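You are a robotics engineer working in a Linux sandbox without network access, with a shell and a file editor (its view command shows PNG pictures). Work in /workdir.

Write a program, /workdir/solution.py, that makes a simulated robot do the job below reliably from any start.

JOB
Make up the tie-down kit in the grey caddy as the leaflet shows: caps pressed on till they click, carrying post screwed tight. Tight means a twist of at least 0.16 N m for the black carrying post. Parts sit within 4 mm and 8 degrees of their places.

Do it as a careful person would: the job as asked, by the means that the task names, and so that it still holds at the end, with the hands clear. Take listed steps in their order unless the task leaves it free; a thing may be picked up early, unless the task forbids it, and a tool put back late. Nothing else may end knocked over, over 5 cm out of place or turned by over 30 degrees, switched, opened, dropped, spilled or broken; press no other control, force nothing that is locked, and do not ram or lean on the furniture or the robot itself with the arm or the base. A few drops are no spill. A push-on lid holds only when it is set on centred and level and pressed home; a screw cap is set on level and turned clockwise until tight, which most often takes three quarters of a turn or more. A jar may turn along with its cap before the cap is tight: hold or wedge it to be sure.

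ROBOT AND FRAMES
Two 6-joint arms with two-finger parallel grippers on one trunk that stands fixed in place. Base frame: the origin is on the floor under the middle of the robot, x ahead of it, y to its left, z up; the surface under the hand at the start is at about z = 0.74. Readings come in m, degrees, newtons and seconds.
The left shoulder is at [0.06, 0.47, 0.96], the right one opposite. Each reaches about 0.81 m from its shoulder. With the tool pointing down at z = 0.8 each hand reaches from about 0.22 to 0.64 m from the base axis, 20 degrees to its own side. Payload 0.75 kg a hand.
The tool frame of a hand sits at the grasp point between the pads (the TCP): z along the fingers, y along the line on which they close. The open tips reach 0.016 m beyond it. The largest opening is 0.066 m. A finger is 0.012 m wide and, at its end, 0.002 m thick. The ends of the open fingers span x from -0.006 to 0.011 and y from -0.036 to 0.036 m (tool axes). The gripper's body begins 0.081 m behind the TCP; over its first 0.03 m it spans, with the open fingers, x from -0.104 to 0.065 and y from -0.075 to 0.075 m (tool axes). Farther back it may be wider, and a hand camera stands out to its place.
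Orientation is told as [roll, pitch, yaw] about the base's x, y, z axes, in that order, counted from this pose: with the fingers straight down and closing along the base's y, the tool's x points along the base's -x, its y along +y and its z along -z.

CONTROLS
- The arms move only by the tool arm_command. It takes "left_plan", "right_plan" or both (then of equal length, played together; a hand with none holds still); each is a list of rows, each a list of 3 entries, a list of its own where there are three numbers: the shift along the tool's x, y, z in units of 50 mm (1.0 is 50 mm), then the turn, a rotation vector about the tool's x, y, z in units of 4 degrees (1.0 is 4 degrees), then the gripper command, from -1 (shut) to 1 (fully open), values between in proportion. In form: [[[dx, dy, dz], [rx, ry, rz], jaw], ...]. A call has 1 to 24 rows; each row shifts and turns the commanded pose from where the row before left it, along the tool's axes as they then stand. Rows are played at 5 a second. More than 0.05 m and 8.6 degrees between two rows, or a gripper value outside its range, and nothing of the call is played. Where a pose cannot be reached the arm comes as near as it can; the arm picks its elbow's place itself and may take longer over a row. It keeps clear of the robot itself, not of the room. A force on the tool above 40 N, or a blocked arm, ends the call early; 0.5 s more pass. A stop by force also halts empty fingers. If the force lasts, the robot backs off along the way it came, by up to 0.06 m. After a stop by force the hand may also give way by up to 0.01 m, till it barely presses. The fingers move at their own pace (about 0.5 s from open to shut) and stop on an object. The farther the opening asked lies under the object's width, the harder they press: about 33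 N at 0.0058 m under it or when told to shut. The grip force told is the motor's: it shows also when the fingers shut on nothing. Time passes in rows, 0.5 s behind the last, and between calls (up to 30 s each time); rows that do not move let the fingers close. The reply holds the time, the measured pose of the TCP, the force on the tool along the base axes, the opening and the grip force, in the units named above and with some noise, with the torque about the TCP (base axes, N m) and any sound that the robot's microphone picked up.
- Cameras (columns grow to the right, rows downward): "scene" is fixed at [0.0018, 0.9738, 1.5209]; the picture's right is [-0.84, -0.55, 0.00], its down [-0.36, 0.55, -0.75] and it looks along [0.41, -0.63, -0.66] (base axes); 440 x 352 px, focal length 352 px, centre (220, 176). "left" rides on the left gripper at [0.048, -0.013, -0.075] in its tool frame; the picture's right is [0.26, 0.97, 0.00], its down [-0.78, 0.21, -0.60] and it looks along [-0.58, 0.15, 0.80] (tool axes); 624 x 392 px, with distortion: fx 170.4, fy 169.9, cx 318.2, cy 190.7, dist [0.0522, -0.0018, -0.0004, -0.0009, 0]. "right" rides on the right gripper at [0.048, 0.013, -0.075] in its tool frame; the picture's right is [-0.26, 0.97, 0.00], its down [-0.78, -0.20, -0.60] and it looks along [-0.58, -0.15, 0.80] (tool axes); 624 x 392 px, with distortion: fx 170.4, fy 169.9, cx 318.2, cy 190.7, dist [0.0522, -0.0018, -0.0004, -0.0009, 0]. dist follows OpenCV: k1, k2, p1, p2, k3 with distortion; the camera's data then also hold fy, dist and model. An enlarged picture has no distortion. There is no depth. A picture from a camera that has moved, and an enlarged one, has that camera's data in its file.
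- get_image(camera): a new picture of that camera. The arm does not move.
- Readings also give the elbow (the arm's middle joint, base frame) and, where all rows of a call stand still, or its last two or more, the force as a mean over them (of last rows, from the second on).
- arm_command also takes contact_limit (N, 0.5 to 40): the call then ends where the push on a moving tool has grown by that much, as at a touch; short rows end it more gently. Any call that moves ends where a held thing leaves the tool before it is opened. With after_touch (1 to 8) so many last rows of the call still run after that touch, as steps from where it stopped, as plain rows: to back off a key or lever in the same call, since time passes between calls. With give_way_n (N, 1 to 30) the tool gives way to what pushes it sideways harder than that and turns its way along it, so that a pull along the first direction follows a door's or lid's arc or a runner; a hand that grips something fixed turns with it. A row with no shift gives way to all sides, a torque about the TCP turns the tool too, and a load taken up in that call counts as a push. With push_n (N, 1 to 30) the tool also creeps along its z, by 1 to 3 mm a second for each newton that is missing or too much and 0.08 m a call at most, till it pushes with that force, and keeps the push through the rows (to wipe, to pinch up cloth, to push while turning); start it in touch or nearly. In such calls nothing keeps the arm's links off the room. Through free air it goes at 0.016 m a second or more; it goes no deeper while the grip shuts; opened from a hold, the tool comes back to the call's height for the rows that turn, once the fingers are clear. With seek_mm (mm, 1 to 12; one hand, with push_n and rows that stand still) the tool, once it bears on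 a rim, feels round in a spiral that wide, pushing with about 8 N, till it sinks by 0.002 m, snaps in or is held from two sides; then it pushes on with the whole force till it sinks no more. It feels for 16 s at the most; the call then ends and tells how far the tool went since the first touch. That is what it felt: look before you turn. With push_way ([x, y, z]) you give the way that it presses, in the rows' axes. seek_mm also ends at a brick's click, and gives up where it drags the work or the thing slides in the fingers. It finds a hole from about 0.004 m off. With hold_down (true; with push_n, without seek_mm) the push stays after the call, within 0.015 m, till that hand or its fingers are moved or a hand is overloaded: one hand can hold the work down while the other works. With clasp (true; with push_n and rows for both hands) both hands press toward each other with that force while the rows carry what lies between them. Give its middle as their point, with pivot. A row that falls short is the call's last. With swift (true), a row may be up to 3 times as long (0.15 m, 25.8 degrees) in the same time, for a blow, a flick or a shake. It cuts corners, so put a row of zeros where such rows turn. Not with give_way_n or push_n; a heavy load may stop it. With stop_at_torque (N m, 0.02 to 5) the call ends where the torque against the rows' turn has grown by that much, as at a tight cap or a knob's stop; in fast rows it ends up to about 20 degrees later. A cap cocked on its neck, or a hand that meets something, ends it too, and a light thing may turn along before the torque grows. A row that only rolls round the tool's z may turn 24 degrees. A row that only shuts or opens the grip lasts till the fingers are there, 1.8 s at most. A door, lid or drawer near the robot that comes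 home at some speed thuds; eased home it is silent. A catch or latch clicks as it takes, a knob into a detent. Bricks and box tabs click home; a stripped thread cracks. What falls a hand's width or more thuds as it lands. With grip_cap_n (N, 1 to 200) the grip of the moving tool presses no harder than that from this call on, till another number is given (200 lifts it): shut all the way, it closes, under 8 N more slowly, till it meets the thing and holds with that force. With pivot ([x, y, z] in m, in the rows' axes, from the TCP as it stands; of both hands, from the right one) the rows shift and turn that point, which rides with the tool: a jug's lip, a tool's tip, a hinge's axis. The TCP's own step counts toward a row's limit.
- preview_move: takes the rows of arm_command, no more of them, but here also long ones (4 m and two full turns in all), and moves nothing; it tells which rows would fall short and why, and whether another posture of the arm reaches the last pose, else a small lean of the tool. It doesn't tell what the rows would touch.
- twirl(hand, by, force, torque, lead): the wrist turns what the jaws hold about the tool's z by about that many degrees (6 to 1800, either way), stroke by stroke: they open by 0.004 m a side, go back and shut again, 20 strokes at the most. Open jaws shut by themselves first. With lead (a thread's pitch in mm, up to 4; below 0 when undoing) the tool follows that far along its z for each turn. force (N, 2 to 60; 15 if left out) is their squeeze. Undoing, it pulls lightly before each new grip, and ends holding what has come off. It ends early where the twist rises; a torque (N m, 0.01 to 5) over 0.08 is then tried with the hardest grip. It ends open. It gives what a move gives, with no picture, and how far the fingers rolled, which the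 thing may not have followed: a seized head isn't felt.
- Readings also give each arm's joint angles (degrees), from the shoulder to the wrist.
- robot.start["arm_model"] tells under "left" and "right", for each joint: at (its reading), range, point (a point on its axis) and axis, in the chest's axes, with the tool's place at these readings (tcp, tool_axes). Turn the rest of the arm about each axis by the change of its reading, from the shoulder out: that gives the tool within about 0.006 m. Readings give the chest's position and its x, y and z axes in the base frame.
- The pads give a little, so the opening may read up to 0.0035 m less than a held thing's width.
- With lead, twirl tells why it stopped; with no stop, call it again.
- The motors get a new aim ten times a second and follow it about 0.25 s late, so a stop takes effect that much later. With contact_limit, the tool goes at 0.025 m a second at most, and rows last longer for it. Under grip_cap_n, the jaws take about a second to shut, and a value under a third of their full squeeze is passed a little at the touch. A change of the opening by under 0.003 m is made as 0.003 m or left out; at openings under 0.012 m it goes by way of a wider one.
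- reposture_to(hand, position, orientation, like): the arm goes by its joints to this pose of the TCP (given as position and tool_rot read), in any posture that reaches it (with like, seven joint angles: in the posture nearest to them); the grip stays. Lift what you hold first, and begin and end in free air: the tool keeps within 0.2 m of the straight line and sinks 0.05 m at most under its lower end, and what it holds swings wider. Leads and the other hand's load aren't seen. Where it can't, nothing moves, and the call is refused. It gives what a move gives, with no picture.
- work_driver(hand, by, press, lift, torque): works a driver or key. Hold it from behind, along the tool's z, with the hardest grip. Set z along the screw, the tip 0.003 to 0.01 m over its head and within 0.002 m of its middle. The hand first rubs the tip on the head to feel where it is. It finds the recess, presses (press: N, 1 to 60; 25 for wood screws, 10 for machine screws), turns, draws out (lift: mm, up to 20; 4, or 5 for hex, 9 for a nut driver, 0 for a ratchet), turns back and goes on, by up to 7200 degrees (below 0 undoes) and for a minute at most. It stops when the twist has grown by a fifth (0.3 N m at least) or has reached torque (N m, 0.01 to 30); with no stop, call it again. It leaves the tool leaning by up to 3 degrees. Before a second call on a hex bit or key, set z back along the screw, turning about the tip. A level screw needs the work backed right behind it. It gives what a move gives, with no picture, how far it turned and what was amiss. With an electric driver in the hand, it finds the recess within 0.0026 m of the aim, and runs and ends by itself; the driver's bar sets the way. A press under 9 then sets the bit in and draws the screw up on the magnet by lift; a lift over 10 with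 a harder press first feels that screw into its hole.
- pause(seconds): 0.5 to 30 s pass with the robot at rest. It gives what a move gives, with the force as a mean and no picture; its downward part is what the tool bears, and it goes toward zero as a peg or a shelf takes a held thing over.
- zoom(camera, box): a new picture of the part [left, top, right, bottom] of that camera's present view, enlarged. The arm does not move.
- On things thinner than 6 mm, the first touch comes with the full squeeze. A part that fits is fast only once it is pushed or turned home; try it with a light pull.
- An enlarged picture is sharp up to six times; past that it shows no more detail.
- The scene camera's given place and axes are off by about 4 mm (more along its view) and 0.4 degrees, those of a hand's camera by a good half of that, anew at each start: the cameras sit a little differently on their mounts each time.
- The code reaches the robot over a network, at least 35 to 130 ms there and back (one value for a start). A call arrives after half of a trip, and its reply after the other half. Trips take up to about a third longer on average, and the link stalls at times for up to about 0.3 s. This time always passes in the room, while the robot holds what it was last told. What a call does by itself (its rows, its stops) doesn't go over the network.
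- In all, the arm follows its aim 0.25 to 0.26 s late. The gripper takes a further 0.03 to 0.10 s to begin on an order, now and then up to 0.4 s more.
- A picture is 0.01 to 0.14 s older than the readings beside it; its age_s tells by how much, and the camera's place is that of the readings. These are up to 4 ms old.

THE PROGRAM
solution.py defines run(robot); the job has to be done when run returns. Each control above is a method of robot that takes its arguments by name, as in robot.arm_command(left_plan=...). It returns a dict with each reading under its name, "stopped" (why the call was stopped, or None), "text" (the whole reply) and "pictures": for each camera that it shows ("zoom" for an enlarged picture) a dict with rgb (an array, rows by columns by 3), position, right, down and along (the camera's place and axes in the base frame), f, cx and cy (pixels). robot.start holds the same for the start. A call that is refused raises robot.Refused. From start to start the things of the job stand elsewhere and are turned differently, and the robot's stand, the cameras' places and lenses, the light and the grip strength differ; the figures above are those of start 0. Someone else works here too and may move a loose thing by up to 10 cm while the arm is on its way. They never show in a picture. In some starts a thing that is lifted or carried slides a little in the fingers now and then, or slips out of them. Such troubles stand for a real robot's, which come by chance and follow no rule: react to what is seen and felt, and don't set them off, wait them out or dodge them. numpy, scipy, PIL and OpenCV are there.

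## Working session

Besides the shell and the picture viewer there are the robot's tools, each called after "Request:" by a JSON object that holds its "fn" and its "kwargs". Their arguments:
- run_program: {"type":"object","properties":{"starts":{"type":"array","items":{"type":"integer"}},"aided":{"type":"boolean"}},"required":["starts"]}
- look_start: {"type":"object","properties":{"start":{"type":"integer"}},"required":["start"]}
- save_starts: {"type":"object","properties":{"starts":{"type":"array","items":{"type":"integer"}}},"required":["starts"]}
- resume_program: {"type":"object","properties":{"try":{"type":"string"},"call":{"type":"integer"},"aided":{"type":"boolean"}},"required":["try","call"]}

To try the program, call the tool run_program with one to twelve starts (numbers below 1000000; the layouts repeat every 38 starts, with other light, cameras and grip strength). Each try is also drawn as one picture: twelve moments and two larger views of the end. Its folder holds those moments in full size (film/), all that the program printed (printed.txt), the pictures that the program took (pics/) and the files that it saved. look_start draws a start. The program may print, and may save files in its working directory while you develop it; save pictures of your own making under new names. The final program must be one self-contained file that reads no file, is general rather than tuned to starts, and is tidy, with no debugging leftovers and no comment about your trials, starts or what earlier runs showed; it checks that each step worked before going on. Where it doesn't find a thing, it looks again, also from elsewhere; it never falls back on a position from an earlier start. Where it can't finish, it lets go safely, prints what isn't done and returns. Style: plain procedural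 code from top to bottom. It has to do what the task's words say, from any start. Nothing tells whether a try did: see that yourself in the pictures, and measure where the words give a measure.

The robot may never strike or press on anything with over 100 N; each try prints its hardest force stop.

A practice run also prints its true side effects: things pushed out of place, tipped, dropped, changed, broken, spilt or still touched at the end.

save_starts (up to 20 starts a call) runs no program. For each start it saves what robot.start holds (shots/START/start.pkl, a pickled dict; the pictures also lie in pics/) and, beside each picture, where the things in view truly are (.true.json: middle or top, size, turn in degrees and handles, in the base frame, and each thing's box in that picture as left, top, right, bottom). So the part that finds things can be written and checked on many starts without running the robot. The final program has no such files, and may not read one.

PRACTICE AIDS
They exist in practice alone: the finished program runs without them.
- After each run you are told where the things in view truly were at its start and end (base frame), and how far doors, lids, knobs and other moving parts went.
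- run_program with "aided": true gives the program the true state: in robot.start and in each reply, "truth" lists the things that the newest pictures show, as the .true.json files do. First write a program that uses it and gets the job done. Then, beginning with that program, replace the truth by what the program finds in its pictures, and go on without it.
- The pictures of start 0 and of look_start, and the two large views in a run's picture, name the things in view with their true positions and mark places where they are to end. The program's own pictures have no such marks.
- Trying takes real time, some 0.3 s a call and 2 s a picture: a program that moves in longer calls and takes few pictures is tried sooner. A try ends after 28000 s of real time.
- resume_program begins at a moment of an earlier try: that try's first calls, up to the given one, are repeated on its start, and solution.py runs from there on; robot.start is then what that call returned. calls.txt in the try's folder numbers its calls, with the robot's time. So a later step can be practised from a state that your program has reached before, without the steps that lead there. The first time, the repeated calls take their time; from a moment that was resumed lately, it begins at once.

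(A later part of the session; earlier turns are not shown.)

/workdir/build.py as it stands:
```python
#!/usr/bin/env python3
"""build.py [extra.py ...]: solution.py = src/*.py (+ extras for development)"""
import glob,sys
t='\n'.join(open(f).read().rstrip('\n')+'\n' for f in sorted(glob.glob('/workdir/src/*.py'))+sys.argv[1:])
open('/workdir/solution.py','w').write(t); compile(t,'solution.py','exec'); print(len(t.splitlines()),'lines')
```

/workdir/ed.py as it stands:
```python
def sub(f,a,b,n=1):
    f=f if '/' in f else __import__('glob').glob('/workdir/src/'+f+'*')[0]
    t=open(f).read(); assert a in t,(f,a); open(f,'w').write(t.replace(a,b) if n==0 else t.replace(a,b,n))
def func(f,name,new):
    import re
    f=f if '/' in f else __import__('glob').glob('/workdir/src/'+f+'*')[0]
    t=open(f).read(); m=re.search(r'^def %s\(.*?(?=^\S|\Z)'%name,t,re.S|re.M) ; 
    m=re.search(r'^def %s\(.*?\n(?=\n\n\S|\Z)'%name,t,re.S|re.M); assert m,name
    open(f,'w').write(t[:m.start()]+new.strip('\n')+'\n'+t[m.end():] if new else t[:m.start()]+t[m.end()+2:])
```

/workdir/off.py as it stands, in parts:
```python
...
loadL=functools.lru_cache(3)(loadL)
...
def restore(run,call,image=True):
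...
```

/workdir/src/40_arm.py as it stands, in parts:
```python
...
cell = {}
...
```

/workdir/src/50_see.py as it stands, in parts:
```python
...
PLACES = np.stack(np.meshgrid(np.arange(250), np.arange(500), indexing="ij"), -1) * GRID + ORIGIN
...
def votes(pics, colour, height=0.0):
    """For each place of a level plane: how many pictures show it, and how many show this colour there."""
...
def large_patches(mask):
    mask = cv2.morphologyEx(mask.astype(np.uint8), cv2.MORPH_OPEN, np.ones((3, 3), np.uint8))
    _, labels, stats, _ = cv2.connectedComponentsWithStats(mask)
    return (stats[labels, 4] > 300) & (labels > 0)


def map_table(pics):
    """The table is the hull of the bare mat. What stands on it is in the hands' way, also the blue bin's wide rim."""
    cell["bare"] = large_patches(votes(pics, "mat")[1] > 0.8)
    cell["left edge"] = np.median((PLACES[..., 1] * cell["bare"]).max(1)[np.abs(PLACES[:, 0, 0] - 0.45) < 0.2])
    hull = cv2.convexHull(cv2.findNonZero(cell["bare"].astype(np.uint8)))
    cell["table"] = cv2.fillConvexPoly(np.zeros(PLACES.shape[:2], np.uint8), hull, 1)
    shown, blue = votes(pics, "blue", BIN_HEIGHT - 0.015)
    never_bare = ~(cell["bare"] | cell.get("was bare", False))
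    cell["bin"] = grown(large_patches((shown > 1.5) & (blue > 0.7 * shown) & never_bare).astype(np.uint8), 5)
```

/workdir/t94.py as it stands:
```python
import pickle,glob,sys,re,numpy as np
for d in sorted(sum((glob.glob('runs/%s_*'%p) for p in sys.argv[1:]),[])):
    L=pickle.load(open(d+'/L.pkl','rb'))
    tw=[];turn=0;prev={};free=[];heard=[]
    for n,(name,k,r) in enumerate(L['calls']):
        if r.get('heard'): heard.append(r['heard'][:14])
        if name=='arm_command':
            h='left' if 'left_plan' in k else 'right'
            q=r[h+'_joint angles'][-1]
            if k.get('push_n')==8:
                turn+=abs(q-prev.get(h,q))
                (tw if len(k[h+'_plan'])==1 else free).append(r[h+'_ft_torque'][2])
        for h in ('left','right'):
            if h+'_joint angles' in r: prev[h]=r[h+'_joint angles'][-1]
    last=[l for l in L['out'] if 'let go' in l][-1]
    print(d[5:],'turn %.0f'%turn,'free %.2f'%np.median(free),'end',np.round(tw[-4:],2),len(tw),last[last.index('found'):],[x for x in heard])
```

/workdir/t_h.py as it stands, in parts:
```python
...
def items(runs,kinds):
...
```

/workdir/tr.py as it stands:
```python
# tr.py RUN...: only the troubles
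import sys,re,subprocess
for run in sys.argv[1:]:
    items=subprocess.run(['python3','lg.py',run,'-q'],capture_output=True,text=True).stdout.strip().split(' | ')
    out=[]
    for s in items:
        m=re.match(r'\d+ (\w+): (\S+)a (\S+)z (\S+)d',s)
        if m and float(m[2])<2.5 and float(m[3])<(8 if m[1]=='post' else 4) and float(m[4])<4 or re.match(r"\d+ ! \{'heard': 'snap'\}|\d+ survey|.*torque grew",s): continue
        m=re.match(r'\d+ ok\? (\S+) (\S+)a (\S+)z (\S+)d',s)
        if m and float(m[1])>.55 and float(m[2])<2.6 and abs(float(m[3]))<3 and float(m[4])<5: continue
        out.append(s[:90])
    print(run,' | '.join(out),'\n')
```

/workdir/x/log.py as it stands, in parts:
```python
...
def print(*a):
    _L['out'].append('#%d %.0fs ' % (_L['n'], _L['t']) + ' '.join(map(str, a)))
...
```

View /workdir/v/a.png

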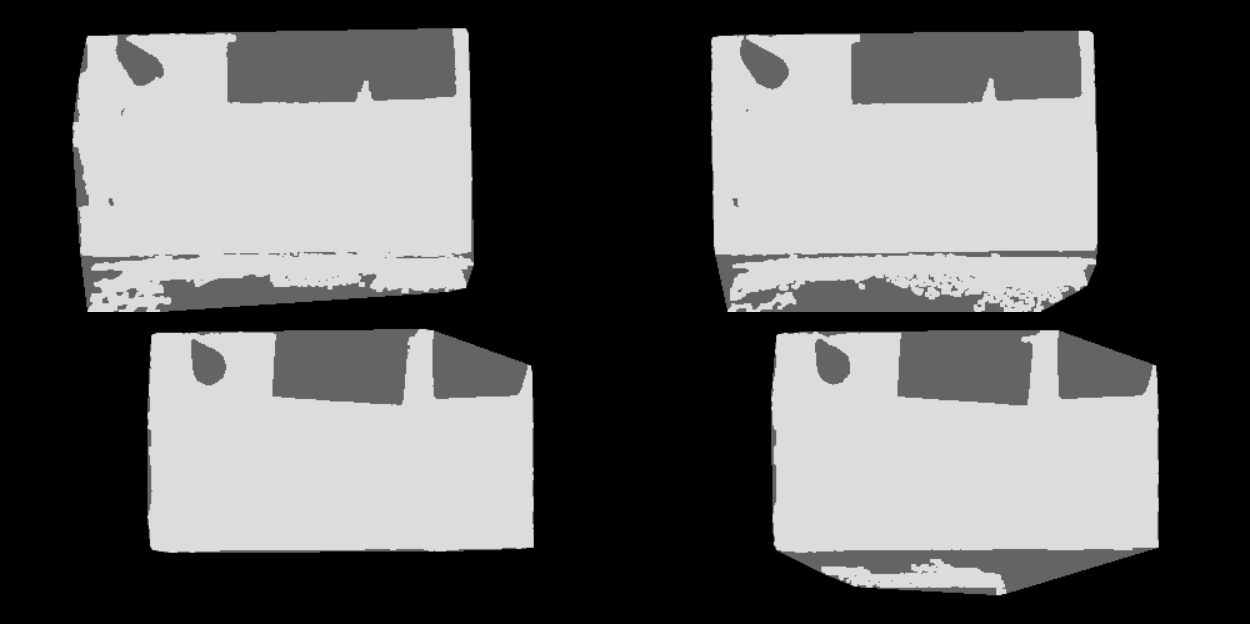

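```bash
cd /workdir; cat > e4.py <<'E'
from ed import *
sub('50','''    cell["bare"] = large_patches(votes(pics, "mat")[1] > 0.8)
    cell["left edge"] = np.median((PLACES[..., 1] * cell["bare"]).max(1)[np.abs(PLACES[:, 0, 0] - 0.45) < 0.2])
''','''    shown, mat = votes(pics, "mat")
    cell["bare"] = large_patches(mat > 0.8)
    surely_bare = cell["bare"] & (mat > 0.5 * shown)
    cell["left edge"] = np.median((PLACES[..., 1] * surely_bare).max(1)[np.abs(PLACES[:, 0, 0] - 0.45) < 0.2])
''')
E
PYTHONPATH=. python3 e4.py; python3 build.py; cat > t128.py <<'E'
exec(open('/workdir/off.py').read())
import glob,sys
for run in ['044_start273','038_start235','040_start249','035_start211','041_start253','043_start272','044_start275','044_start280','044_start281','040_start243','043_start265','041_start255','041_start252','044_start282']:
    L=loadL(run); end=int([o for o in L['out'] if ' survey' in o][0].split()[0][1:])
    cs=[c for c,P in L['pics'].items() if c<=end and 'look_round' in P['by'] and P['point'] is None]
    pics=[restore(run,c) for c in cs]; restore(run,end,False); old=cell['left edge']; map_table(pics)
    tr=[t for c in L['calls'] for t in c[2].get('truth') or [] if 'caddy' in t['name']][0]
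    print(run,int(run.split('start')[1])%38,len(pics),'%.3f -> %.3f'%(old,cell['left edge']),'right %.3f'%PLACES[110][cell['table'][110]>0][:,1].min(),flush=True)
E
(ulimit -v 3000000; timeout 550 python3 t128.py)
```

```text
2261 lines
044_start273 7 20 0.940 -> 0.912 right -0.312
038_start235 7 20 0.916 -> 0.912 right -0.312
040_start249 21 20 0.716 -> 0.708 right -0.508
035_start211 21 20 0.716 -> 0.712 right -0.508Traceback (most recent call last):
  File "/workdir/t128.py", line 4, in <module>
    L=loadL(run); end=int([o for o in L['out'] if ' survey' in o][0].split()[0][1:])
  File "<string>", line 6, in loadL
FileNotFoundError: [Errno 2] No such file or directory: '/workdir/runs/041_start253/L.pkl'
```

```bash
cd /workdir; sed -i "s/^for run in \[.*/for run in ['043_start272','044_start275','044_start280','044_start281','040_start243','043_start265','041_start252','044_start282','043_start267','044_start274','044_start277']:/" t128.py; (ulimit -v 3000000; timeout 550 python3 t128.py); df -h /workdir | tail -1
```

```text
043_start272 6 20 0.708 -> 0.700 right -0.512
044_start275 9 20 0.708 -> 0.706 right -0.512
044_start280 14 20 0.956 -> 0.956 right -0.272
044_start281 15 20 0.956 -> 0.952 right -0.276
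040_start243 15 20 0.956 -> 0.952 right -0.272
043_start265 37 20 0.908 -> 0.908 right -0.320
041_start252 24 20 0.764 -> 0.760 right -0.460
044_start282 16 20 0.864 -> 0.860 right -0.364
043_start267 1 20 0.812 -> 0.804 right -0.412
044_start274 8 20 0.856 -> 0.856 right -0.372
044_start277 11 20 0.860 -> 0.856 right -0.360
/dev/vda        252G  9.2G   73G  12% /
```

```bash
cd /workdir; python3 build.py; python3 lint.py; awk 'length>125' solution.py; cp -r src src_bak14; python3 build.py x/log.py
```

```text
2261 lines
unused top ['run']
no doc []
2350 lines
```

Request:
{"fn": "run_program", "kwargs": {"starts": [287,325,329,310,313,293,328,308,297,302], "aided": true}}

```text
start 287: the program ran to its end; ended at 1496 s after 948 calls; force stops 0; side effects: none; picture: runs/047_start287/film.png
truly, at the start (base frame, m): grey strap caddy middle [0.546, 0.093, 0.775], turned -80.0 degrees; black corner guard middle [0.342, 0.333, 0.762], turned 95.0 degrees; blue strap coil middle [0.491, 0.345, 0.752], turned -164.0 degrees; red strap hook middle [0.508, -0.432, 0.744], turned 160.0 degrees; cam buckle middle [0.452, -0.212, 0.747], turned 74.0 degrees; black corner guard middle [0.48, 0.646, 0.762], turned -20.0 degrees; blue strap coil middle [0.569, 0.35, 0.752], turned -85.0 degrees; red strap hook middle [0.536, -0.297, 0.744], turned -98.0 degrees; cam buckle middle [0.623, -0.227, 0.747], turned 179.0 degrees; black corner guard middle [0.553, 0.51, 0.762], turned 109.0 degrees; yellow strap coil middle [0.677, 0.396, 0.752], turned -133.0 degrees; red strap hook middle [0.587, -0.144, 0.744], turned -21.0 degrees; cam buckle middle [0.346, -0.262, 0.747], turned -111.0 degrees; black corner guard middle [0.377, 0.512, 0.762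], turned 178.0 degrees; yellow strap coil middle [0.478, 0.431, 0.752], turned -86.0 degrees; red strap hook middle [0.641, -0.327, 0.744], turned -61.0 degrees
truly, at the end (base frame, m): grey strap caddy middle [0.438, 0.095, 0.775], turned -80.0 degrees; black corner guard middle [0.39, -0.05, 0.77], turned 10.0 degrees; blue strap coil middle [0.421, 0.189, 0.76], turned 177.0 degrees; red strap hook middle [0.489, 0.16, 0.752], turned -79.0 degrees; cam buckle middle [0.381, 0.059, 0.755], turned -80.0 degrees; black corner guard middle [0.536, -0.023, 0.77], turned 100.0 degrees; blue strap coil middle [0.456, 0.002, 0.76], turned -117.0 degrees; red strap hook middle [0.508, 0.055, 0.752], turned -80.0 degrees; cam buckle middle [0.392, 0.007, 0.755], turned -80.0 degrees; black corner guard middle [0.342, 0.214, 0.77], turned -79.0 degrees; yellow strap coil middle [0.455, 0.002, 0.785], turned -170.0 degrees; red strap hook middle [0.489, 0.161, 0.76], turned -80.0 degrees; cam buckle middle [0.372, 0.11, 0.755], turned -79.0 degrees; black corner guard middle [0.486, 0.241, 0.77], turned -170.0 degrees; yellow strap coil middle [0.421, 0.19, 0.785], turned -117.0 degrees; red strap hook middle [0.508, 0.055, 0.76], turned -80.0 degrees
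seated 19 real s 2347 #948 1496s The kit is made up.

start 325: the program ran to its end; ended at 1498 s after 917 calls; force stops 0; side effects: none; picture: runs/047_start325/film.png
truly, at the start (base frame, m): grey strap caddy middle [0.546, 0.093, 0.775], turned -80.0 degrees; black corner guard middle [0.342, 0.333, 0.762], turned 95.0 degrees; blue strap coil middle [0.491, 0.345, 0.752], turned -164.0 degrees; red strap hook middle [0.508, -0.432, 0.744], turned 160.0 degrees; cam buckle middle [0.452, -0.212, 0.747], turned 74.0 degrees; black corner guard middle [0.48, 0.646, 0.762], turned -20.0 degrees; blue strap coil middle [0.569, 0.35, 0.752], turned -85.0 degrees; red strap hook middle [0.536, -0.297, 0.744], turned -98.0 degrees; cam buckle middle [0.623, -0.227, 0.747], turned 179.0 degrees; black corner guard middle [0.553, 0.51, 0.762], turned 109.0 degrees; yellow strap coil middle [0.677, 0.396, 0.752], turned -133.0 degrees; red strap hook middle [0.587, -0.144, 0.744], turned -21.0 degrees; cam buckle middle [0.346, -0.262, 0.747], turned -111.0 degrees; black corner guard middle [0.377, 0.512, 0.762], turned 178.0 degrees; yellow strap coil middle [0.478, 0.431, 0.752], turned -86.0 degrees; red strap hook middle [0.641, -0.327, 0.744], turned -61.0 degrees
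truly, at the end (base frame, m): grey strap caddy middle [0.441, 0.091, 0.775], turned -80.0 degrees; black corner guard middle [0.392, -0.054, 0.77], turned 10.0 degrees; blue strap coil middle [0.424, 0.184, 0.76], turned 177.0 degrees; red strap hook middle [0.492, 0.157, 0.752], turned -80.0 degrees; cam buckle middle [0.385, 0.056, 0.755], turned -80.0 degrees; black corner guard middle [0.537, -0.027, 0.77], turned 100.0 degrees; blue strap coil middle [0.458, -0.003, 0.76], turned -120.0 degrees; red strap hook middle [0.511, 0.049, 0.752], turned -81.0 degrees; cam buckle middle [0.395, 0.003, 0.755], turned -80.0 degrees; black corner guard middle [0.344, 0.21, 0.77], turned -79.0 degrees; yellow strap coil middle [0.458, -0.003, 0.785], turned -169.0 degrees; red strap hook middle [0.492, 0.155, 0.76], turned -80.0 degrees; cam buckle middle [0.375, 0.106, 0.755], turned -80.0 degrees; black corner guard middle [0.49, 0.236, 0.77], turned -170.0 degrees; yellow strap coil middle [0.424, 0.185, 0.785], turned -116.0 degrees; red strap hook middle [0.511, 0.05, 0.76], turned -81.0 degrees
seated 19 real s 2395 #917 1498s The kit is made up.

start 329: the program ran to its end; ended at 1396 s after 874 calls; force stops 0; side effects: none; picture: runs/047_start329/film.png
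truly, at the start (base frame, m): grey strap caddy middle [0.503, 0.04, 0.775], turned -91.0 degrees; black corner guard middle [0.423, 0.265, 0.762], turned 142.0 degrees; blue strap coil middle [0.56, 0.293, 0.752], turned -2.0 degrees; red strap hook middle [0.506, -0.473, 0.744], turned -148.0 degrees; cam buckle middle [0.301, -0.292, 0.747], turned 163.0 degrees; black corner guard middle [0.243, 0.393, 0.762], turned 121.0 degrees; blue strap coil middle [0.334, 0.336, 0.752], turned -83.0 degrees; red strap hook middle [0.394, -0.271, 0.744], turned -62.0 degrees; cam buckle middle [0.607, -0.206, 0.747], turned 59.0 degrees; black corner guard middle [0.533, 0.551, 0.762], turned 27.0 degrees; yellow strap coil middle [0.63, 0.469, 0.752], turned -136.0 degrees; red strap hook middle [0.524, -0.198, 0.744], turned 104.0 degrees; cam buckle middle [0.307, -0.002, 0.747], turned -137.0 degrees; black corner guard middle [0.369, 0.545, 0.762], turned -39.0 degrees; yellow strap coil middle [0.375, 0.417, 0.752], turned -80.0 degrees; red strap hook middle [0.572, -0.344, 0.744], turned -63.0 degrees
truly, at the end (base frame, m): grey strap caddy middle [0.442, 0.052, 0.775], turned -91.0 degrees; black corner guard middle [0.518, 0.185, 0.77], turned 179.0 degrees; blue strap coil middle [0.443, 0.147, 0.76], turned -19.0 degrees; red strap hook middle [0.505, 0.107, 0.752], turned -91.0 degrees; cam buckle middle [0.38, 0.027, 0.755], turned -91.0 degrees; black corner guard middle [0.366, -0.08, 0.77], turned -2.0 degrees; blue strap coil middle [0.44, -0.043, 0.76], turned -41.0 degrees; red strap hook middle [0.504, -0.001, 0.752], turned -92.0 degrees; cam buckle middle [0.379, -0.025, 0.755], turned -92.0 degrees; black corner guard middle [0.514, -0.084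, 0.77], turned 89.0 degrees; yellow strap coil middle [0.44, -0.042, 0.785], turned 163.0 degrees; red strap hook middle [0.505, 0.106, 0.76], turned -91.0 degrees; cam buckle middle [0.382, 0.132, 0.755], turned -95.0 degrees; black corner guard middle [0.371, 0.187, 0.77], turned -91.0 degrees; yellow strap coil middle [0.443, 0.147, 0.785], turned -113.0 degrees; red strap hook middle [0.503, -0.002, 0.76], turned -92.0 degrees
seated 19 real s 2172 #874 1396s The kit is made up.

start 310: the program ran to its end; ended at 2291 s after 1423 calls; force stops 0; side effects: none; picture: runs/047_start310/film.png
truly, at the start (base frame, m): grey strap caddy middle [0.35, 0.087, 0.775], turned 96.0 degrees; black corner guard middle [0.234, 0.384, 0.762], turned 95.0 degrees; blue strap coil middle [0.498, 0.56, 0.752], turned 16.0 degrees; red strap hook middle [0.529, -0.352, 0.744], turned -76.0 degrees; cam buckle middle [0.527, -0.056, 0.747], turned 112.0 degrees; black corner guard middle [0.205, 0.477, 0.762], turned 83.0 degrees; blue strap coil middle [0.494, 0.325, 0.752], turned 135.0 degrees; red strap hook middle [0.425, -0.249, 0.744], turned 76.0 degrees; cam buckle middle [0.334, -0.215, 0.747], turned 136.0 degrees; black corner guard middle [0.305, 0.477, 0.762], turned -157.0 degrees; yellow strap coil middle [0.312, 0.347, 0.752], turned -139.0 degrees; red strap hook middle [0.539, -0.15, 0.744], turned -127.0 degrees; cam buckle middle [0.225, -0.399, 0.747], turned 179.0 degrees; black corner guard middle [0.412, 0.328, 0.762], turned -95.0 degrees; yellow strap coil middle [0.713, 0.377, 0.752], turned 159.0 degrees; red strap hook middle [0.399, -0.391, 0.744], turned -61.0 degrees
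truly, at the end (base frame, m): grey strap caddy middle [0.351, 0.086, 0.775], turned 96.0 degrees; black corner guard middle [0.438, -0.04, 0.77], turned 96.0 degrees; blue strap coil middle [0.361, -0.009, 0.76], turned -52.0 degrees; red strap hook middle [0.295, 0.024, 0.76], turned 96.0 degrees; cam buckle middle [0.415, 0.066, 0.755], turned 96.0 degrees; black corner guard middle [0.411, 0.226, 0.77], turned -174.0 degrees; blue strap coil middle [0.341, 0.179, 0.76], turned 113.0 degrees; red strap hook middle [0.283, 0.132, 0.752], turned 96.0 degrees; cam buckle middle [0.411, 0.117, 0.755], turned 96.0 degrees; black corner guard middle [0.29, -0.055, 0.77], turned 6.0 degrees; yellow strap coil middle [0.361, -0.01, 0.785], turned -167.0 degrees; red strap hook middle [0.283, 0.132, 0.76], turned 96.0 degrees; cam buckle middle [0.406, 0.169, 0.755], turned 96.0 degrees; black corner guard middle [0.264, 0.211, 0.77], turned -84.0 degrees; yellow strap coil middle [0.341, 0.179, 0.785], turned 90.0 degrees; red strap hook middle [0.295, 0.024, 0.752], turned 96.0 degrees
seated 19 real s 2982 #1423 2291s The kit is made up.

start 313: the program ran to its end; ended at 1577 s after 967 calls; force stops 0; side effects: none; picture: runs/047_start313/film.png
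truly, at the start (base frame, m): grey strap caddy middle [0.46, 0.1, 0.775], turned -90.0 degrees; black corner guard middle [0.3, 0.467, 0.762], turned -122.0 degrees; blue strap coil middle [0.314, 0.636, 0.752], turned -43.0 degrees; cam buckle middle [0.39, -0.446, 0.747], turned -3.0 degrees; black corner guard middle [0.324, 0.314, 0.762], turned 13.0 degrees; blue strap coil middle [0.535, 0.334, 0.752], turned 28.0 degrees; red strap hook middle [0.395, -0.176, 0.744], turned -82.0 degrees; cam buckle middle [0.6, -0.356, 0.747], turned 101.0 degrees; black corner guard middle [0.414, 0.515, 0.762], turned -161.0 degrees; yellow strap coil middle [0.495, 0.582, 0.752], turned 41.0 degrees; red strap hook middle [0.553, -0.213, 0.744], turned 57.0 degrees; cam buckle middle [0.277, -0.129, 0.747], turned -46.0 degrees; black corner guard middle [0.519, 0.44, 0.762], turned -1.0 degrees; yellow strap coil middle [0.597, 0.471, 0.752], turned -150.0 degrees; red strap hook middle [0.433, -0.37, 0.744], turned -171.0 degrees; cam buckle middle [0.298, -0.245, 0.747], turned -14.0 degrees
truly, at the end (base frame, m): grey strap caddy middle [0.458, 0.105, 0.775], turned -91.0 degrees; black corner guard middle [0.382, -0.027, 0.77], turned -1.0 degrees; blue strap coil middle [0.46, 0.199, 0.76], turned -106.0 degrees; red strap hook middle [0.521, 0.159, 0.76], turned -91.0 degrees; cam buckle middle [0.396, 0.079, 0.755], turned -91.0 degrees; black corner guard middle [0.534, 0.238, 0.77], turned 179.0 degrees; blue strap coil middle [0.456, 0.009, 0.76], turned -3.0 degrees; red strap hook middle [0.519, 0.051, 0.752], turned -92.0 degrees; cam buckle middle [0.395, 0.028, 0.755], turned -91.0 degrees; black corner guard middle [0.386, 0.24, 0.77], turned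 -91.0 degrees; yellow strap coil middle [0.46, 0.199, 0.785], turned -3.0 degrees; red strap hook middle [0.519, 0.051, 0.76], turned -91.0 degrees; cam buckle middle [0.397, 0.132, 0.755], turned -91.0 degrees; black corner guard middle [0.529, -0.031, 0.77], turned 89.0 degrees; yellow strap coil middle [0.456, 0.011, 0.785], turned 162.0 degrees; red strap hook middle [0.521, 0.159, 0.752], turned -91.0 degrees
seated 19 real s 2487 #967 1577s The kit is made up.

start 293: the program ran to its end; ended at 1675 s after 1064 calls; force stops 0; side effects: none; picture: runs/047_start293/film.png
truly, at the start (base frame, m): grey strap caddy middle [0.412, 0.098, 0.775], turned -89.0 degrees; black corner guard middle [0.218, 0.603, 0.762], turned 154.0 degrees; blue strap coil middle [0.315, 0.59, 0.752], turned 142.0 degrees; red strap hook middle [0.428, -0.137, 0.744], turned -84.0 degrees; cam buckle middle [0.358, -0.125, 0.747], turned 83.0 degrees; black corner guard middle [0.363, 0.436, 0.762], turned -19.0 degrees; blue strap coil middle [0.492, 0.359, 0.752], turned -2.0 degrees; red strap hook middle [0.434, -0.256, 0.744], turned -80.0 degrees; cam buckle middle [0.551, -0.387, 0.747], turned 110.0 degrees; black corner guard middle [0.432, 0.468, 0.762], turned -171.0 degrees; yellow strap coil middle [0.354, 0.348, 0.752], turned -124.0 degrees; red strap hook middle [0.526, -0.18, 0.744], turned -86.0 degrees; cam buckle middle [0.218, -0.087, 0.747], turned -164.0 degrees; black corner guard middle [0.263, 0.37, 0.762], turned -61.0 degrees; yellow strap coil middle [0.245, 0.255, 0.752], turned 37.0 degrees; red strap hook middle [0.531, -0.292, 0.744], turned 15.0 degrees
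truly, at the end (base frame, m): grey strap caddy middle [0.401, 0.105, 0.775], turned -96.0 degrees; black corner guard middle [0.312, -0.02, 0.77], turned -6.0 degrees; blue strap coil middle [0.411, 0.2, 0.76], turned 75.0 degrees; red strap hook middle [0.469, 0.152, 0.76], turned -96.0 degrees; cam buckle middle [0.342, 0.138, 0.755], turned -97.0 degrees; black corner guard middle [0.342, 0.247, 0.77], turned -97.0 degrees; blue strap coil middle [0.391, 0.011, 0.76], turned -40.0 degrees; red strap hook middle [0.468, 0.152, 0.752], turned -96.0 degrees; cam buckle middle [0.336, 0.086, 0.755], turned -97.0 degrees; black corner guard middle [0.489, 0.231, 0.77], turned 174.0 degrees; yellow strap coil middle [0.411, 0.2, 0.785], turned -147.0 degrees; red strap hook middle [0.458, 0.046, 0.752], turned -96.0 degrees; cam buckle middle [0.332, 0.035, 0.755], turned -96.0 degrees; black corner guard middle [0.46, -0.035, 0.77], turned 84.0 degrees; yellow strap coil middle [0.39, 0.012, 0.785], turned 99.0 degrees; red strap hook middle [0.457, 0.045, 0.76], turned -96.0 degrees
seated 19 real s 2788 #1064 1675s The kit is made up.

start 328: the program ran to its end; ended at 1440 s after 846 calls; force stops 0; side effects: none; picture: runs/047_start328/film.png
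truly, at the start (base frame, m): grey strap caddy middle [0.485, 0.142, 0.775], turned 86.0 degrees; black corner guard middle [0.393, 0.687, 0.762], turned 115.0 degrees; blue strap coil middle [0.323, 0.49, 0.752], turned -100.0 degrees; red strap hook middle [0.449, -0.093, 0.744], turned -100.0 degrees; cam buckle middle [0.321, -0.029, 0.747], turned -21.0 degrees; black corner guard middle [0.411, 0.433, 0.762], turned 98.0 degrees; blue strap coil middle [0.615, 0.552, 0.752], turned -120.0 degrees; red strap hook middle [0.29, -0.371, 0.744], turned 164.0 degrees; cam buckle middle [0.329, -0.146, 0.747], turned 147.0 degrees; yellow strap coil middle [0.28, 0.342, 0.752], turned 13.0 degrees; red strap hook middle [0.549, -0.111, 0.744], turned 146.0 degrees; cam buckle middle [0.524, -0.2, 0.747], turned 159.0 degrees; black corner guard middle [0.315, 0.145, 0.762], turned 168.0 degrees; yellow strap coil middle [0.505, 0.366, 0.752], turned -70.0 degrees; red strap hook middle [0.581, -0.285, 0.744], turned -14.0 degrees; cam buckle middle [0.431, -0.274, 0.747], turned 83.0 degrees
truly, at the end (base frame, m): grey strap caddy middle [0.482, 0.158, 0.775], turned 85.0 degrees; black corner guard middle [0.566, 0.286, 0.77], turned 176.0 degrees; blue strap coil middle [0.489, 0.254, 0.76], turned -133.0 degrees; red strap hook middle [0.424, 0.217, 0.752], turned 86.0 degrees; cam buckle middle [0.538, 0.076, 0.755], turned 86.0 degrees; black corner guard middle [0.397, 0.03, 0.77], turned -4.0 degrees; blue strap coil middle [0.475, 0.064, 0.76], turned -168.0 degrees; red strap hook middle [0.416, 0.108, 0.76], turned 86.0 degrees; cam buckle middle [0.542, 0.127, 0.755], turned 86.0 degrees; black corner guard middle [0.418, 0.297, 0.77], turned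 -95.0 degrees; yellow strap coil middle [0.489, 0.253, 0.785], turned 21.0 degrees; red strap hook middle [0.424, 0.217, 0.76], turned 86.0 degrees; cam buckle middle [0.55, 0.231, 0.755], turned 85.0 degrees; black corner guard middle [0.545, 0.019, 0.77], turned 85.0 degrees; yellow strap coil middle [0.474, 0.064, 0.785], turned -106.0 degrees; red strap hook middle [0.416, 0.108, 0.752], turned 86.0 degrees
seated 19 real s 2355 #846 1440s The kit is made up.

start 308: the program ran to its end; ended at 1828 s after 1114 calls; force stops 0; side effects: none; picture: runs/047_start308/film.png
truly, at the start (base frame, m): grey strap caddy middle [0.41, 0.15, 0.775], turned -90.0 degrees; black corner guard middle [0.204, 0.506, 0.762], turned 68.0 degrees; blue strap coil middle [0.478, 0.526, 0.752], turned -55.0 degrees; red strap hook middle [0.563, -0.031, 0.744], turned -111.0 degrees; cam buckle middle [0.249, 0.068, 0.747], turned -92.0 degrees; black corner guard middle [0.403, 0.692, 0.762], turned -57.0 degrees; blue strap coil middle [0.516, 0.372, 0.752], turned 1.0 degrees; red strap hook middle [0.385, -0.243, 0.744], turned 8.0 degrees; cam buckle middle [0.299, -0.394, 0.747], turned -128.0 degrees; black corner guard middle [0.279, 0.569, 0.762], turned 37.0 degrees; yellow strap coil middle [0.641, 0.395, 0.752], turned 147.0 degrees; red strap hook middle [0.259, -0.271, 0.744], turned 79.0 degrees; cam buckle middle [0.543, -0.312, 0.747], turned 153.0 degrees; black corner guard middle [0.371, 0.58, 0.762], turned -123.0 degrees; yellow strap coil middle [0.326, 0.439, 0.752], turned -160.0 degrees; red strap hook middle [0.52, -0.182, 0.744], turned -1.0 degrees
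truly, at the end (base frame, m): grey strap caddy middle [0.418, 0.143, 0.775], turned -91.0 degrees; black corner guard middle [0.347, 0.278, 0.77], turned -91.0 degrees; blue strap coil middle [0.415, 0.048, 0.76], turned -116.0 degrees; red strap hook middle [0.48, 0.088, 0.76], turned -91.0 degrees; cam buckle middle [0.358, 0.222, 0.755], turned -91.0 degrees; black corner guard middle [0.341, 0.011, 0.77], turned -2.0 degrees; blue strap coil middle [0.42, 0.238, 0.76], turned -16.0 degrees; red strap hook middle [0.478, 0.088, 0.752], turned -92.0 degrees; cam buckle middle [0.356, 0.118, 0.755], turned -91.0 degrees; black corner guard middle [0.489, 0.008, 0.77], turned 89.0 degrees; yellow strap coil middle [0.415, 0.048, 0.785], turned 100.0 degrees; red strap hook middle [0.481, 0.196, 0.752], turned -91.0 degrees; cam buckle middle [0.355, 0.067, 0.755], turned -92.0 degrees; black corner guard middle [0.495, 0.276, 0.77], turned 179.0 degrees; yellow strap coil middle [0.421, 0.237, 0.785], turned 167.0 degrees; red strap hook middle [0.481, 0.196, 0.76], turned -92.0 degrees
seated 19 real s 2684 #1114 1828s The kit is made up.

start 297: the program ran to its end; ended at 1581 s after 922 calls; force stops 0; side effects: none; picture: runs/047_start297/film.png
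truly, at the start (base frame, m): grey strap caddy middle [0.41, 0.15, 0.775], turned -90.0 degrees; black corner guard middle [0.237, 0.244, 0.762], turned 51.0 degrees; blue strap coil middle [0.708, 0.452, 0.752], turned -25.0 degrees; red strap hook middle [0.433, -0.174, 0.744], turned 84.0 degrees; cam buckle middle [0.451, -0.07, 0.747], turned 176.0 degrees; black corner guard middle [0.536, 0.544, 0.762], turned 124.0 degrees; blue strap coil middle [0.422, 0.55, 0.752], turned 72.0 degrees; red strap hook middle [0.465, -0.377, 0.744], turned -104.0 degrees; cam buckle middle [0.239, -0.254, 0.747], turned -136.0 degrees; black corner guard middle [0.449, 0.465, 0.762], turned -1.0 degrees; yellow strap coil middle [0.546, 0.658, 0.752], turned -100.0 degrees; red strap hook middle [0.538, -0.13, 0.744], turned -143.0 degrees; cam buckle middle [0.35, -0.194, 0.747], turned 79.0 degrees; black corner guard middle [0.326, 0.549, 0.762], turned -160.0 degrees; yellow strap coil middle [0.322, 0.689, 0.752], turned -75.0 degrees; red strap hook middle [0.554, -0.311, 0.744], turned -69.0 degrees
truly, at the end (base frame, m): grey strap caddy middle [0.411, 0.148, 0.775], turned -92.0 degrees; black corner guard middle [0.34, 0.283, 0.77], turned -92.0 degrees; blue strap coil middle [0.408, 0.053, 0.76], turned -74.0 degrees; red strap hook middle [0.471, 0.093, 0.752], turned -91.0 degrees; cam buckle middle [0.35, 0.175, 0.755], turned -92.0 degrees; black corner guard middle [0.481, 0.012, 0.77], turned 89.0 degrees; blue strap coil middle [0.414, 0.242, 0.76], turned 25.0 degrees; red strap hook middle [0.474, 0.201, 0.752], turned -92.0 degrees; cam buckle middle [0.347, 0.072, 0.755], turned -91.0 degrees; black corner guard middle [0.488, 0.28, 0.77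], turned 178.0 degrees; yellow strap coil middle [0.414, 0.243, 0.785], turned -161.0 degrees; red strap hook middle [0.475, 0.2, 0.76], turned -91.0 degrees; cam buckle middle [0.349, 0.122, 0.755], turned -92.0 degrees; black corner guard middle [0.334, 0.015, 0.77], turned -2.0 degrees; yellow strap coil middle [0.409, 0.052, 0.785], turned -157.0 degrees; red strap hook middle [0.471, 0.092, 0.76], turned -92.0 degrees
seated 19 real s 2328 #922 1581s The kit is made up.

start 302: the program ran to its end; ended at 1492 s after 911 calls; force stops 0; side effects: none; picture: runs/047_start302/film.png
truly, at the start (base frame, m): grey strap caddy middle [0.459, 0.104, 0.775], turned 180.0 degrees; black corner guard middle [0.326, 0.417, 0.762], turned -145.0 degrees; blue strap coil middle [0.526, 0.509, 0.752], turned -18.0 degrees; red strap hook middle [0.47, -0.093, 0.744], turned -86.0 degrees; cam buckle middle [0.245, -0.018, 0.747], turned 82.0 degrees; black corner guard middle [0.389, 0.676, 0.762], turned 9.0 degrees; blue strap coil middle [0.59, 0.312, 0.752], turned -71.0 degrees; red strap hook middle [0.235, -0.186, 0.744], turned -93.0 degrees; cam buckle middle [0.403, -0.063, 0.747], turned -99.0 degrees; black corner guard middle [0.433, 0.48, 0.762], turned 108.0 degrees; yellow strap coil middle [0.452, 0.279, 0.752], turned 75.0 degrees; red strap hook middle [0.56, -0.122, 0.744], turned 6.0 degrees; cam buckle middle [0.519, -0.39, 0.747], turned -31.0 degrees; black corner guard middle [0.376, 0.264, 0.762], turned -15.0 degrees; yellow strap coil middle [0.57, 0.402, 0.752], turned 87.0 degrees; red strap hook middle [0.529, -0.221, 0.744], turned -137.0 degrees
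truly, at the end (base frame, m): grey strap caddy middle [0.406, 0.08, 0.775], turned -180.0 degrees; black corner guard middle [0.54, 0.007, 0.77], turned 90.0 degrees; blue strap coil middle [0.501, 0.08, 0.76], turned -62.0 degrees; red strap hook middle [0.352, 0.017, 0.752], turned -179.0 degrees; cam buckle middle [0.485, 0.142, 0.755], turned 176.0 degrees; black corner guard middle [0.54, 0.154, 0.77], turned -180.0 degrees; blue strap coil middle [0.311, 0.079, 0.76], turned -116.0 degrees; red strap hook middle [0.353, 0.018, 0.76], turned -180.0 degrees; cam buckle middle [0.432, 0.141, 0.755], turned -179.0 degrees; black corner guard middle [0.271, 0.005, 0.77], turned 0.0 degrees; yellow strap coil middle [0.5, 0.081, 0.785], turned 59.0 degrees; red strap hook middle [0.461, 0.018, 0.76], turned -180.0 degrees; cam buckle middle [0.327, 0.142, 0.755], turned -180.0 degrees; black corner guard middle [0.271, 0.154, 0.77], turned -90.0 degrees; yellow strap coil middle [0.311, 0.079, 0.785], turned 43.0 degrees; red strap hook middle [0.461, 0.019, 0.752], turned -180.0 degrees
seated 19 real s 2466 #911 1492s The kit is made up.
```

```bash
cd /workdir; (ulimit -v 3000000; timeout 550 python3 vf.py 047 | tail -30); (timeout 300 python3 t94.py 047 | tail -30)
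```

```text
047_start287 15 worst 1.7 mm 0 deg | 047_start293 15 worst 1.7 mm 1 deg | 047_start297 15 worst 1.8 mm 1 deg | 047_start302 15 worst 2.0 mm 4 deg | 047_start308 15 worst 1.4 mm 1 deg | 047_start310 15 worst 1.7 mm 0 deg | 047_start313 15 worst 1.3 mm 1 deg | 047_start325 15 worst 1.7 mm 1 deg | 047_start328 15 worst 1.4 mm 1 deg | 047_start329 15 worst 1.9 mm 4 deg | 
guard 40 median [ 0.3  0.4 -0.5 -0.1] mean [ 0.4  0.4 -0.5 -0.1] 5% [-0.3 -0.5 -0.5 -0.7] 95% [ 1.4  1.2 -0.5  0.5]
blue 20 median [ 0.  -0.1 -0.4  0. ] mean [ 0.1  0.  -0.4  0. ] 5% [-0.6 -0.5 -0.4  0. ] 95% [ 1.   0.7 -0.4  0. ]
hook 40 median [-0.6 -0.   0.   0. ] mean [-0.6  0.1  0.  -0.1] 5% [-1.7 -0.6  0.  -1.1] 95% [0.5 0.9 0.  0.5]
buckle 30 median [-0.1  0.3  0.  -0.1] mean [-0.2  0.2  0.  -0.4] 5% [-1.3 -0.8  0.  -2.8] 95% [0.9 1.  0.  0.5]
yellow 20 median [-0.   0.  -0.4  0. ] mean [-0.2  0.  -0.4  0. ] 5% [-1.5 -0.8 -0.4  0. ] 95% [ 1.   0.7 -0.4  0. ]
047_start287 turn 1441 free 0.05 end [0.32 0.32 0.35 0.57] 10 found 0.82 1.1 mm aside, 0.3 mm above, 0.3 degrees ['snap', 'snap']
047_start293 turn 1440 free 0.05 end [0.34 0.28 0.31 0.45] 17 found 0.87 2.6 mm aside, 1.4 mm above, 0.2 degrees ['snap', 'snap']
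047_start297 turn 1438 free 0.06 end [0.37 0.36 0.36 0.54] 11 found 0.86 0.7 mm aside, 1.0 mm above, 0.2 degrees ['snap', 'snap']
047_start302 turn 1489 free 0.04 end [0.3  0.26 0.3  0.49] 9 found 0.92 0.8 mm aside, 1.4 mm above, 0.2 degrees ['snap', 'snap']
047_start308 turn 1435 free 0.04 end [0.33 0.76 0.11 0.45] 15 found 0.62 1.0 mm aside, 2.4 mm above, 0.5 degrees ['snap', 'snap']
047_start310 turn 1441 free 0.06 end [0.35 0.31 0.36 0.45] 12 found 0.86 0.7 mm aside, 0.9 mm above, 0.1 degrees ['snap', 'snap']
047_start313 turn 1467 free 0.05 end [0.29 0.24 0.31 0.5 ] 7 found 0.75 0.7 mm aside, 0.8 mm above, 0.2 degrees ['snap', 'snap']
047_start325 turn 1459 free 0.04 end [0.27 0.35 0.32 0.66] 6 found 0.81 0.4 mm aside, 1.3 mm above, 0.2 degrees ['snap', 'snap']
047_start328 turn 1465 free 0.06 end [0.29 0.29 0.28 0.43] 5 found 0.85 0.5 mm aside, 1.0 mm above, 0.4 degrees ['snap', 'snap']
047_start329 turn 1441 free 0.05 end [0.33 0.32 0.32 0.56] 14 found 0.79 0.7 mm aside, 0.8 mm above, 0.2 degrees ['snap', 'snap']
```

```bash
cd /workdir; timeout 300 python3 tr.py $(ls runs | grep ^047) | cut -c1-220 | tail -70
```

```text
047_start287 250 buckle: 5.0a 13z 1.6d | 262 buckle: 4.5a 14z 1.6d | 302 ok? 0.97 2.7a -1.0z 1.1d | 948 The kit is made up. 

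047_start293 611 ok? 0.83 0.4a 4.1z 0.4d | 657 ok? 0.90 0.4a 4.1z 0.2d | 694 guard can't be brought to its seat as it is held | 732 guard: 1.6a 12z 1.8d | 746 guard: 1.0a 12z 2.3d | 761 guard: 1.7a 10z 2.7d | 772 guard: 

047_start297 151 buckle: 4.1a 1.6z 2.3d | 427 ! {'stopped in row 8 (left hand)': 'the held thing left the tool | 428 left hand has lost its load | 443 stray? hook 0.72 [235 56 743] lean 1 out [([24 058 744], -10, 0)] | 7

047_start302 208 ok? 0.87 3.3a -0.7z 0.8d | 564 cap: 3.6a 2.2z 0.3d | 568 ok? 0.92 0.2a 3.4z 0.5d | 606 ok? 0.81 0.4a 3.3z 0.3d | 651 guard: 3.1a 18z 0.9d | 710 guard: 7.5a 18z 2.3d | 723 guard: 6.4a 17z 1.6d | 744 no wa

047_start308 177 buckle: 7.6a -0.7z 5.9d | 190 buckle: 4.6a 6.0z 1.6d | 200 buckle: 4.5a 7.1z 1.1d | 209 buckle: 4.9a 7.7z 0.8d | 218 buckle: 4.7a 7.9z 0.9d | 228 buckle: 4.8a 7.9z 0.5d | 229 buckle didn't go onto its se

047_start310 143 ! {'stopped in row 5 (right hand)': 'the held thing left the tool | 144 right hand has lost its load | 159 stray? buckle 0.81 [374 -142 747 ] lean 1 out [] | 159 stray? buckle 0.66 [407 309 761 ] lean 45

047_start313 689 ok? 0.91 0.0a 3.1z 0.5d | 815 ok? 0.80 1.3a -4.4z 3.0d | 836 guard: 2.1a 12z 0.7d | 847 guard: 3.1a 11z 0.5d | 967 The kit is made up. 

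047_start325 198 buckle: 3.3a 2.0z 1.1d | 273 ok? 0.96 2.9a -0.9z 0.4d | 298 buckle: 6.0a 12z 1.2d | 316 hook isn't where it was | 693 ok? 0.89 0.8a 3.1z 0.4d | 917 The kit is made up. 

047_start328 687 guard: 1.2a 4.9z 2.5d | 736 guard: 4.3a 1.0z 0.4d | 846 The kit is made up. 

047_start329 232 buckle: 5.4a 11z 0.7d | 668 guard: 0.9a 4.5z 0.5d | 695 ok? 0.82 0.5a -3.2z 1.5d | 874 The kit is made up. 
```

```bash
cd /workdir; python3 build.py; python3 lint.py | tail; wc -l solution.py; grep -n "truth\|open(\|pickle\|LOG\|log(" solution.py | head; cp solution.py final_v2.py; md5sum solution.py; sed -n 1,60p solution.py
```

```text
2261 lines
unused top ['run']
no doc []
2261 solution.py
245:    r, g, b = np.moveaxis(np.log(rgb + 12), -1, 0)
251:        return -np.minimum(g, np.log(0.9 * arms[pic["hand"]]["mat"][1] + 12)) * 2.0
711:        r, g, b = np.moveaxis(np.log((pic["smooth"] + 8) / (mat_shades(pic) + 8)), -1, 0)
1107:        r, g, b = np.log(sample(pic["smooth"], pixels(pic, apply(T, points))).reshape(-1, 3).T + 8)
5efaa34a94220dabd91a0dc5c8efba8a  solution.py
"""Make up the tie-down kit in the grey caddy, in the order of the leaflet.

Lengths are metres and angles radians; a pose is a 4 x 4 matrix. The hand
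cameras are matched against edge models of the caddy and of the parts. That
corrects the arms' readings, and it shows where a held part is over its seat.
"""
from contextlib import suppress
from functools import cache

import cv2
import numpy as np
from scipy.spatial.transform import Rotation

MM = 0.001
DEG = np.pi / 180
TABLE = 0.74
OPEN = 0.066
HANDS = ("left", "right")
SIDE = {"left": 1, "right": -1}
inv = np.linalg.inv
norm = np.linalg.norm


# ---------------------------------------------------------------- poses

def shift(x, y, z):
    T = np.eye(4)
    T[:3, 3] = x, y, z
    return T


def spin(axis, angle):
    """A turn about the x (0), y (1) or z (2) axis; an array of angles gives an array of poses."""
    T = np.tile(np.eye(4), np.shape(angle) + (1, 1))
    i, j = (axis + 1) % 3, (axis + 2) % 3
    T[..., i, i] = T[..., j, j] = np.cos(angle)
    T[..., j, i] = np.sin(angle)
    T[..., i, j] = -np.sin(angle)
    return T


def flat(x, y, z, yaw):
    return shift(x, y, z) @ spin(2, yaw)


def raised(T, height):
    return shift(0, 0, height) @ T


def nudge(d):
    """The pose of a shift and a rotation vector."""
    T = shift(*d[:3])
    T[:3, :3] = cv2.Rodrigues(np.array(d[3:], float))[0]
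    return T


def offset(A, B):
    """The shift and the rotation vector that lead from pose A to pose B, in A's axes."""
    D = inv(A) @ B
    return np.r_[D[:3, 3], Rotation.from_matrix(D[:3, :3]).as_rotvec()]
```

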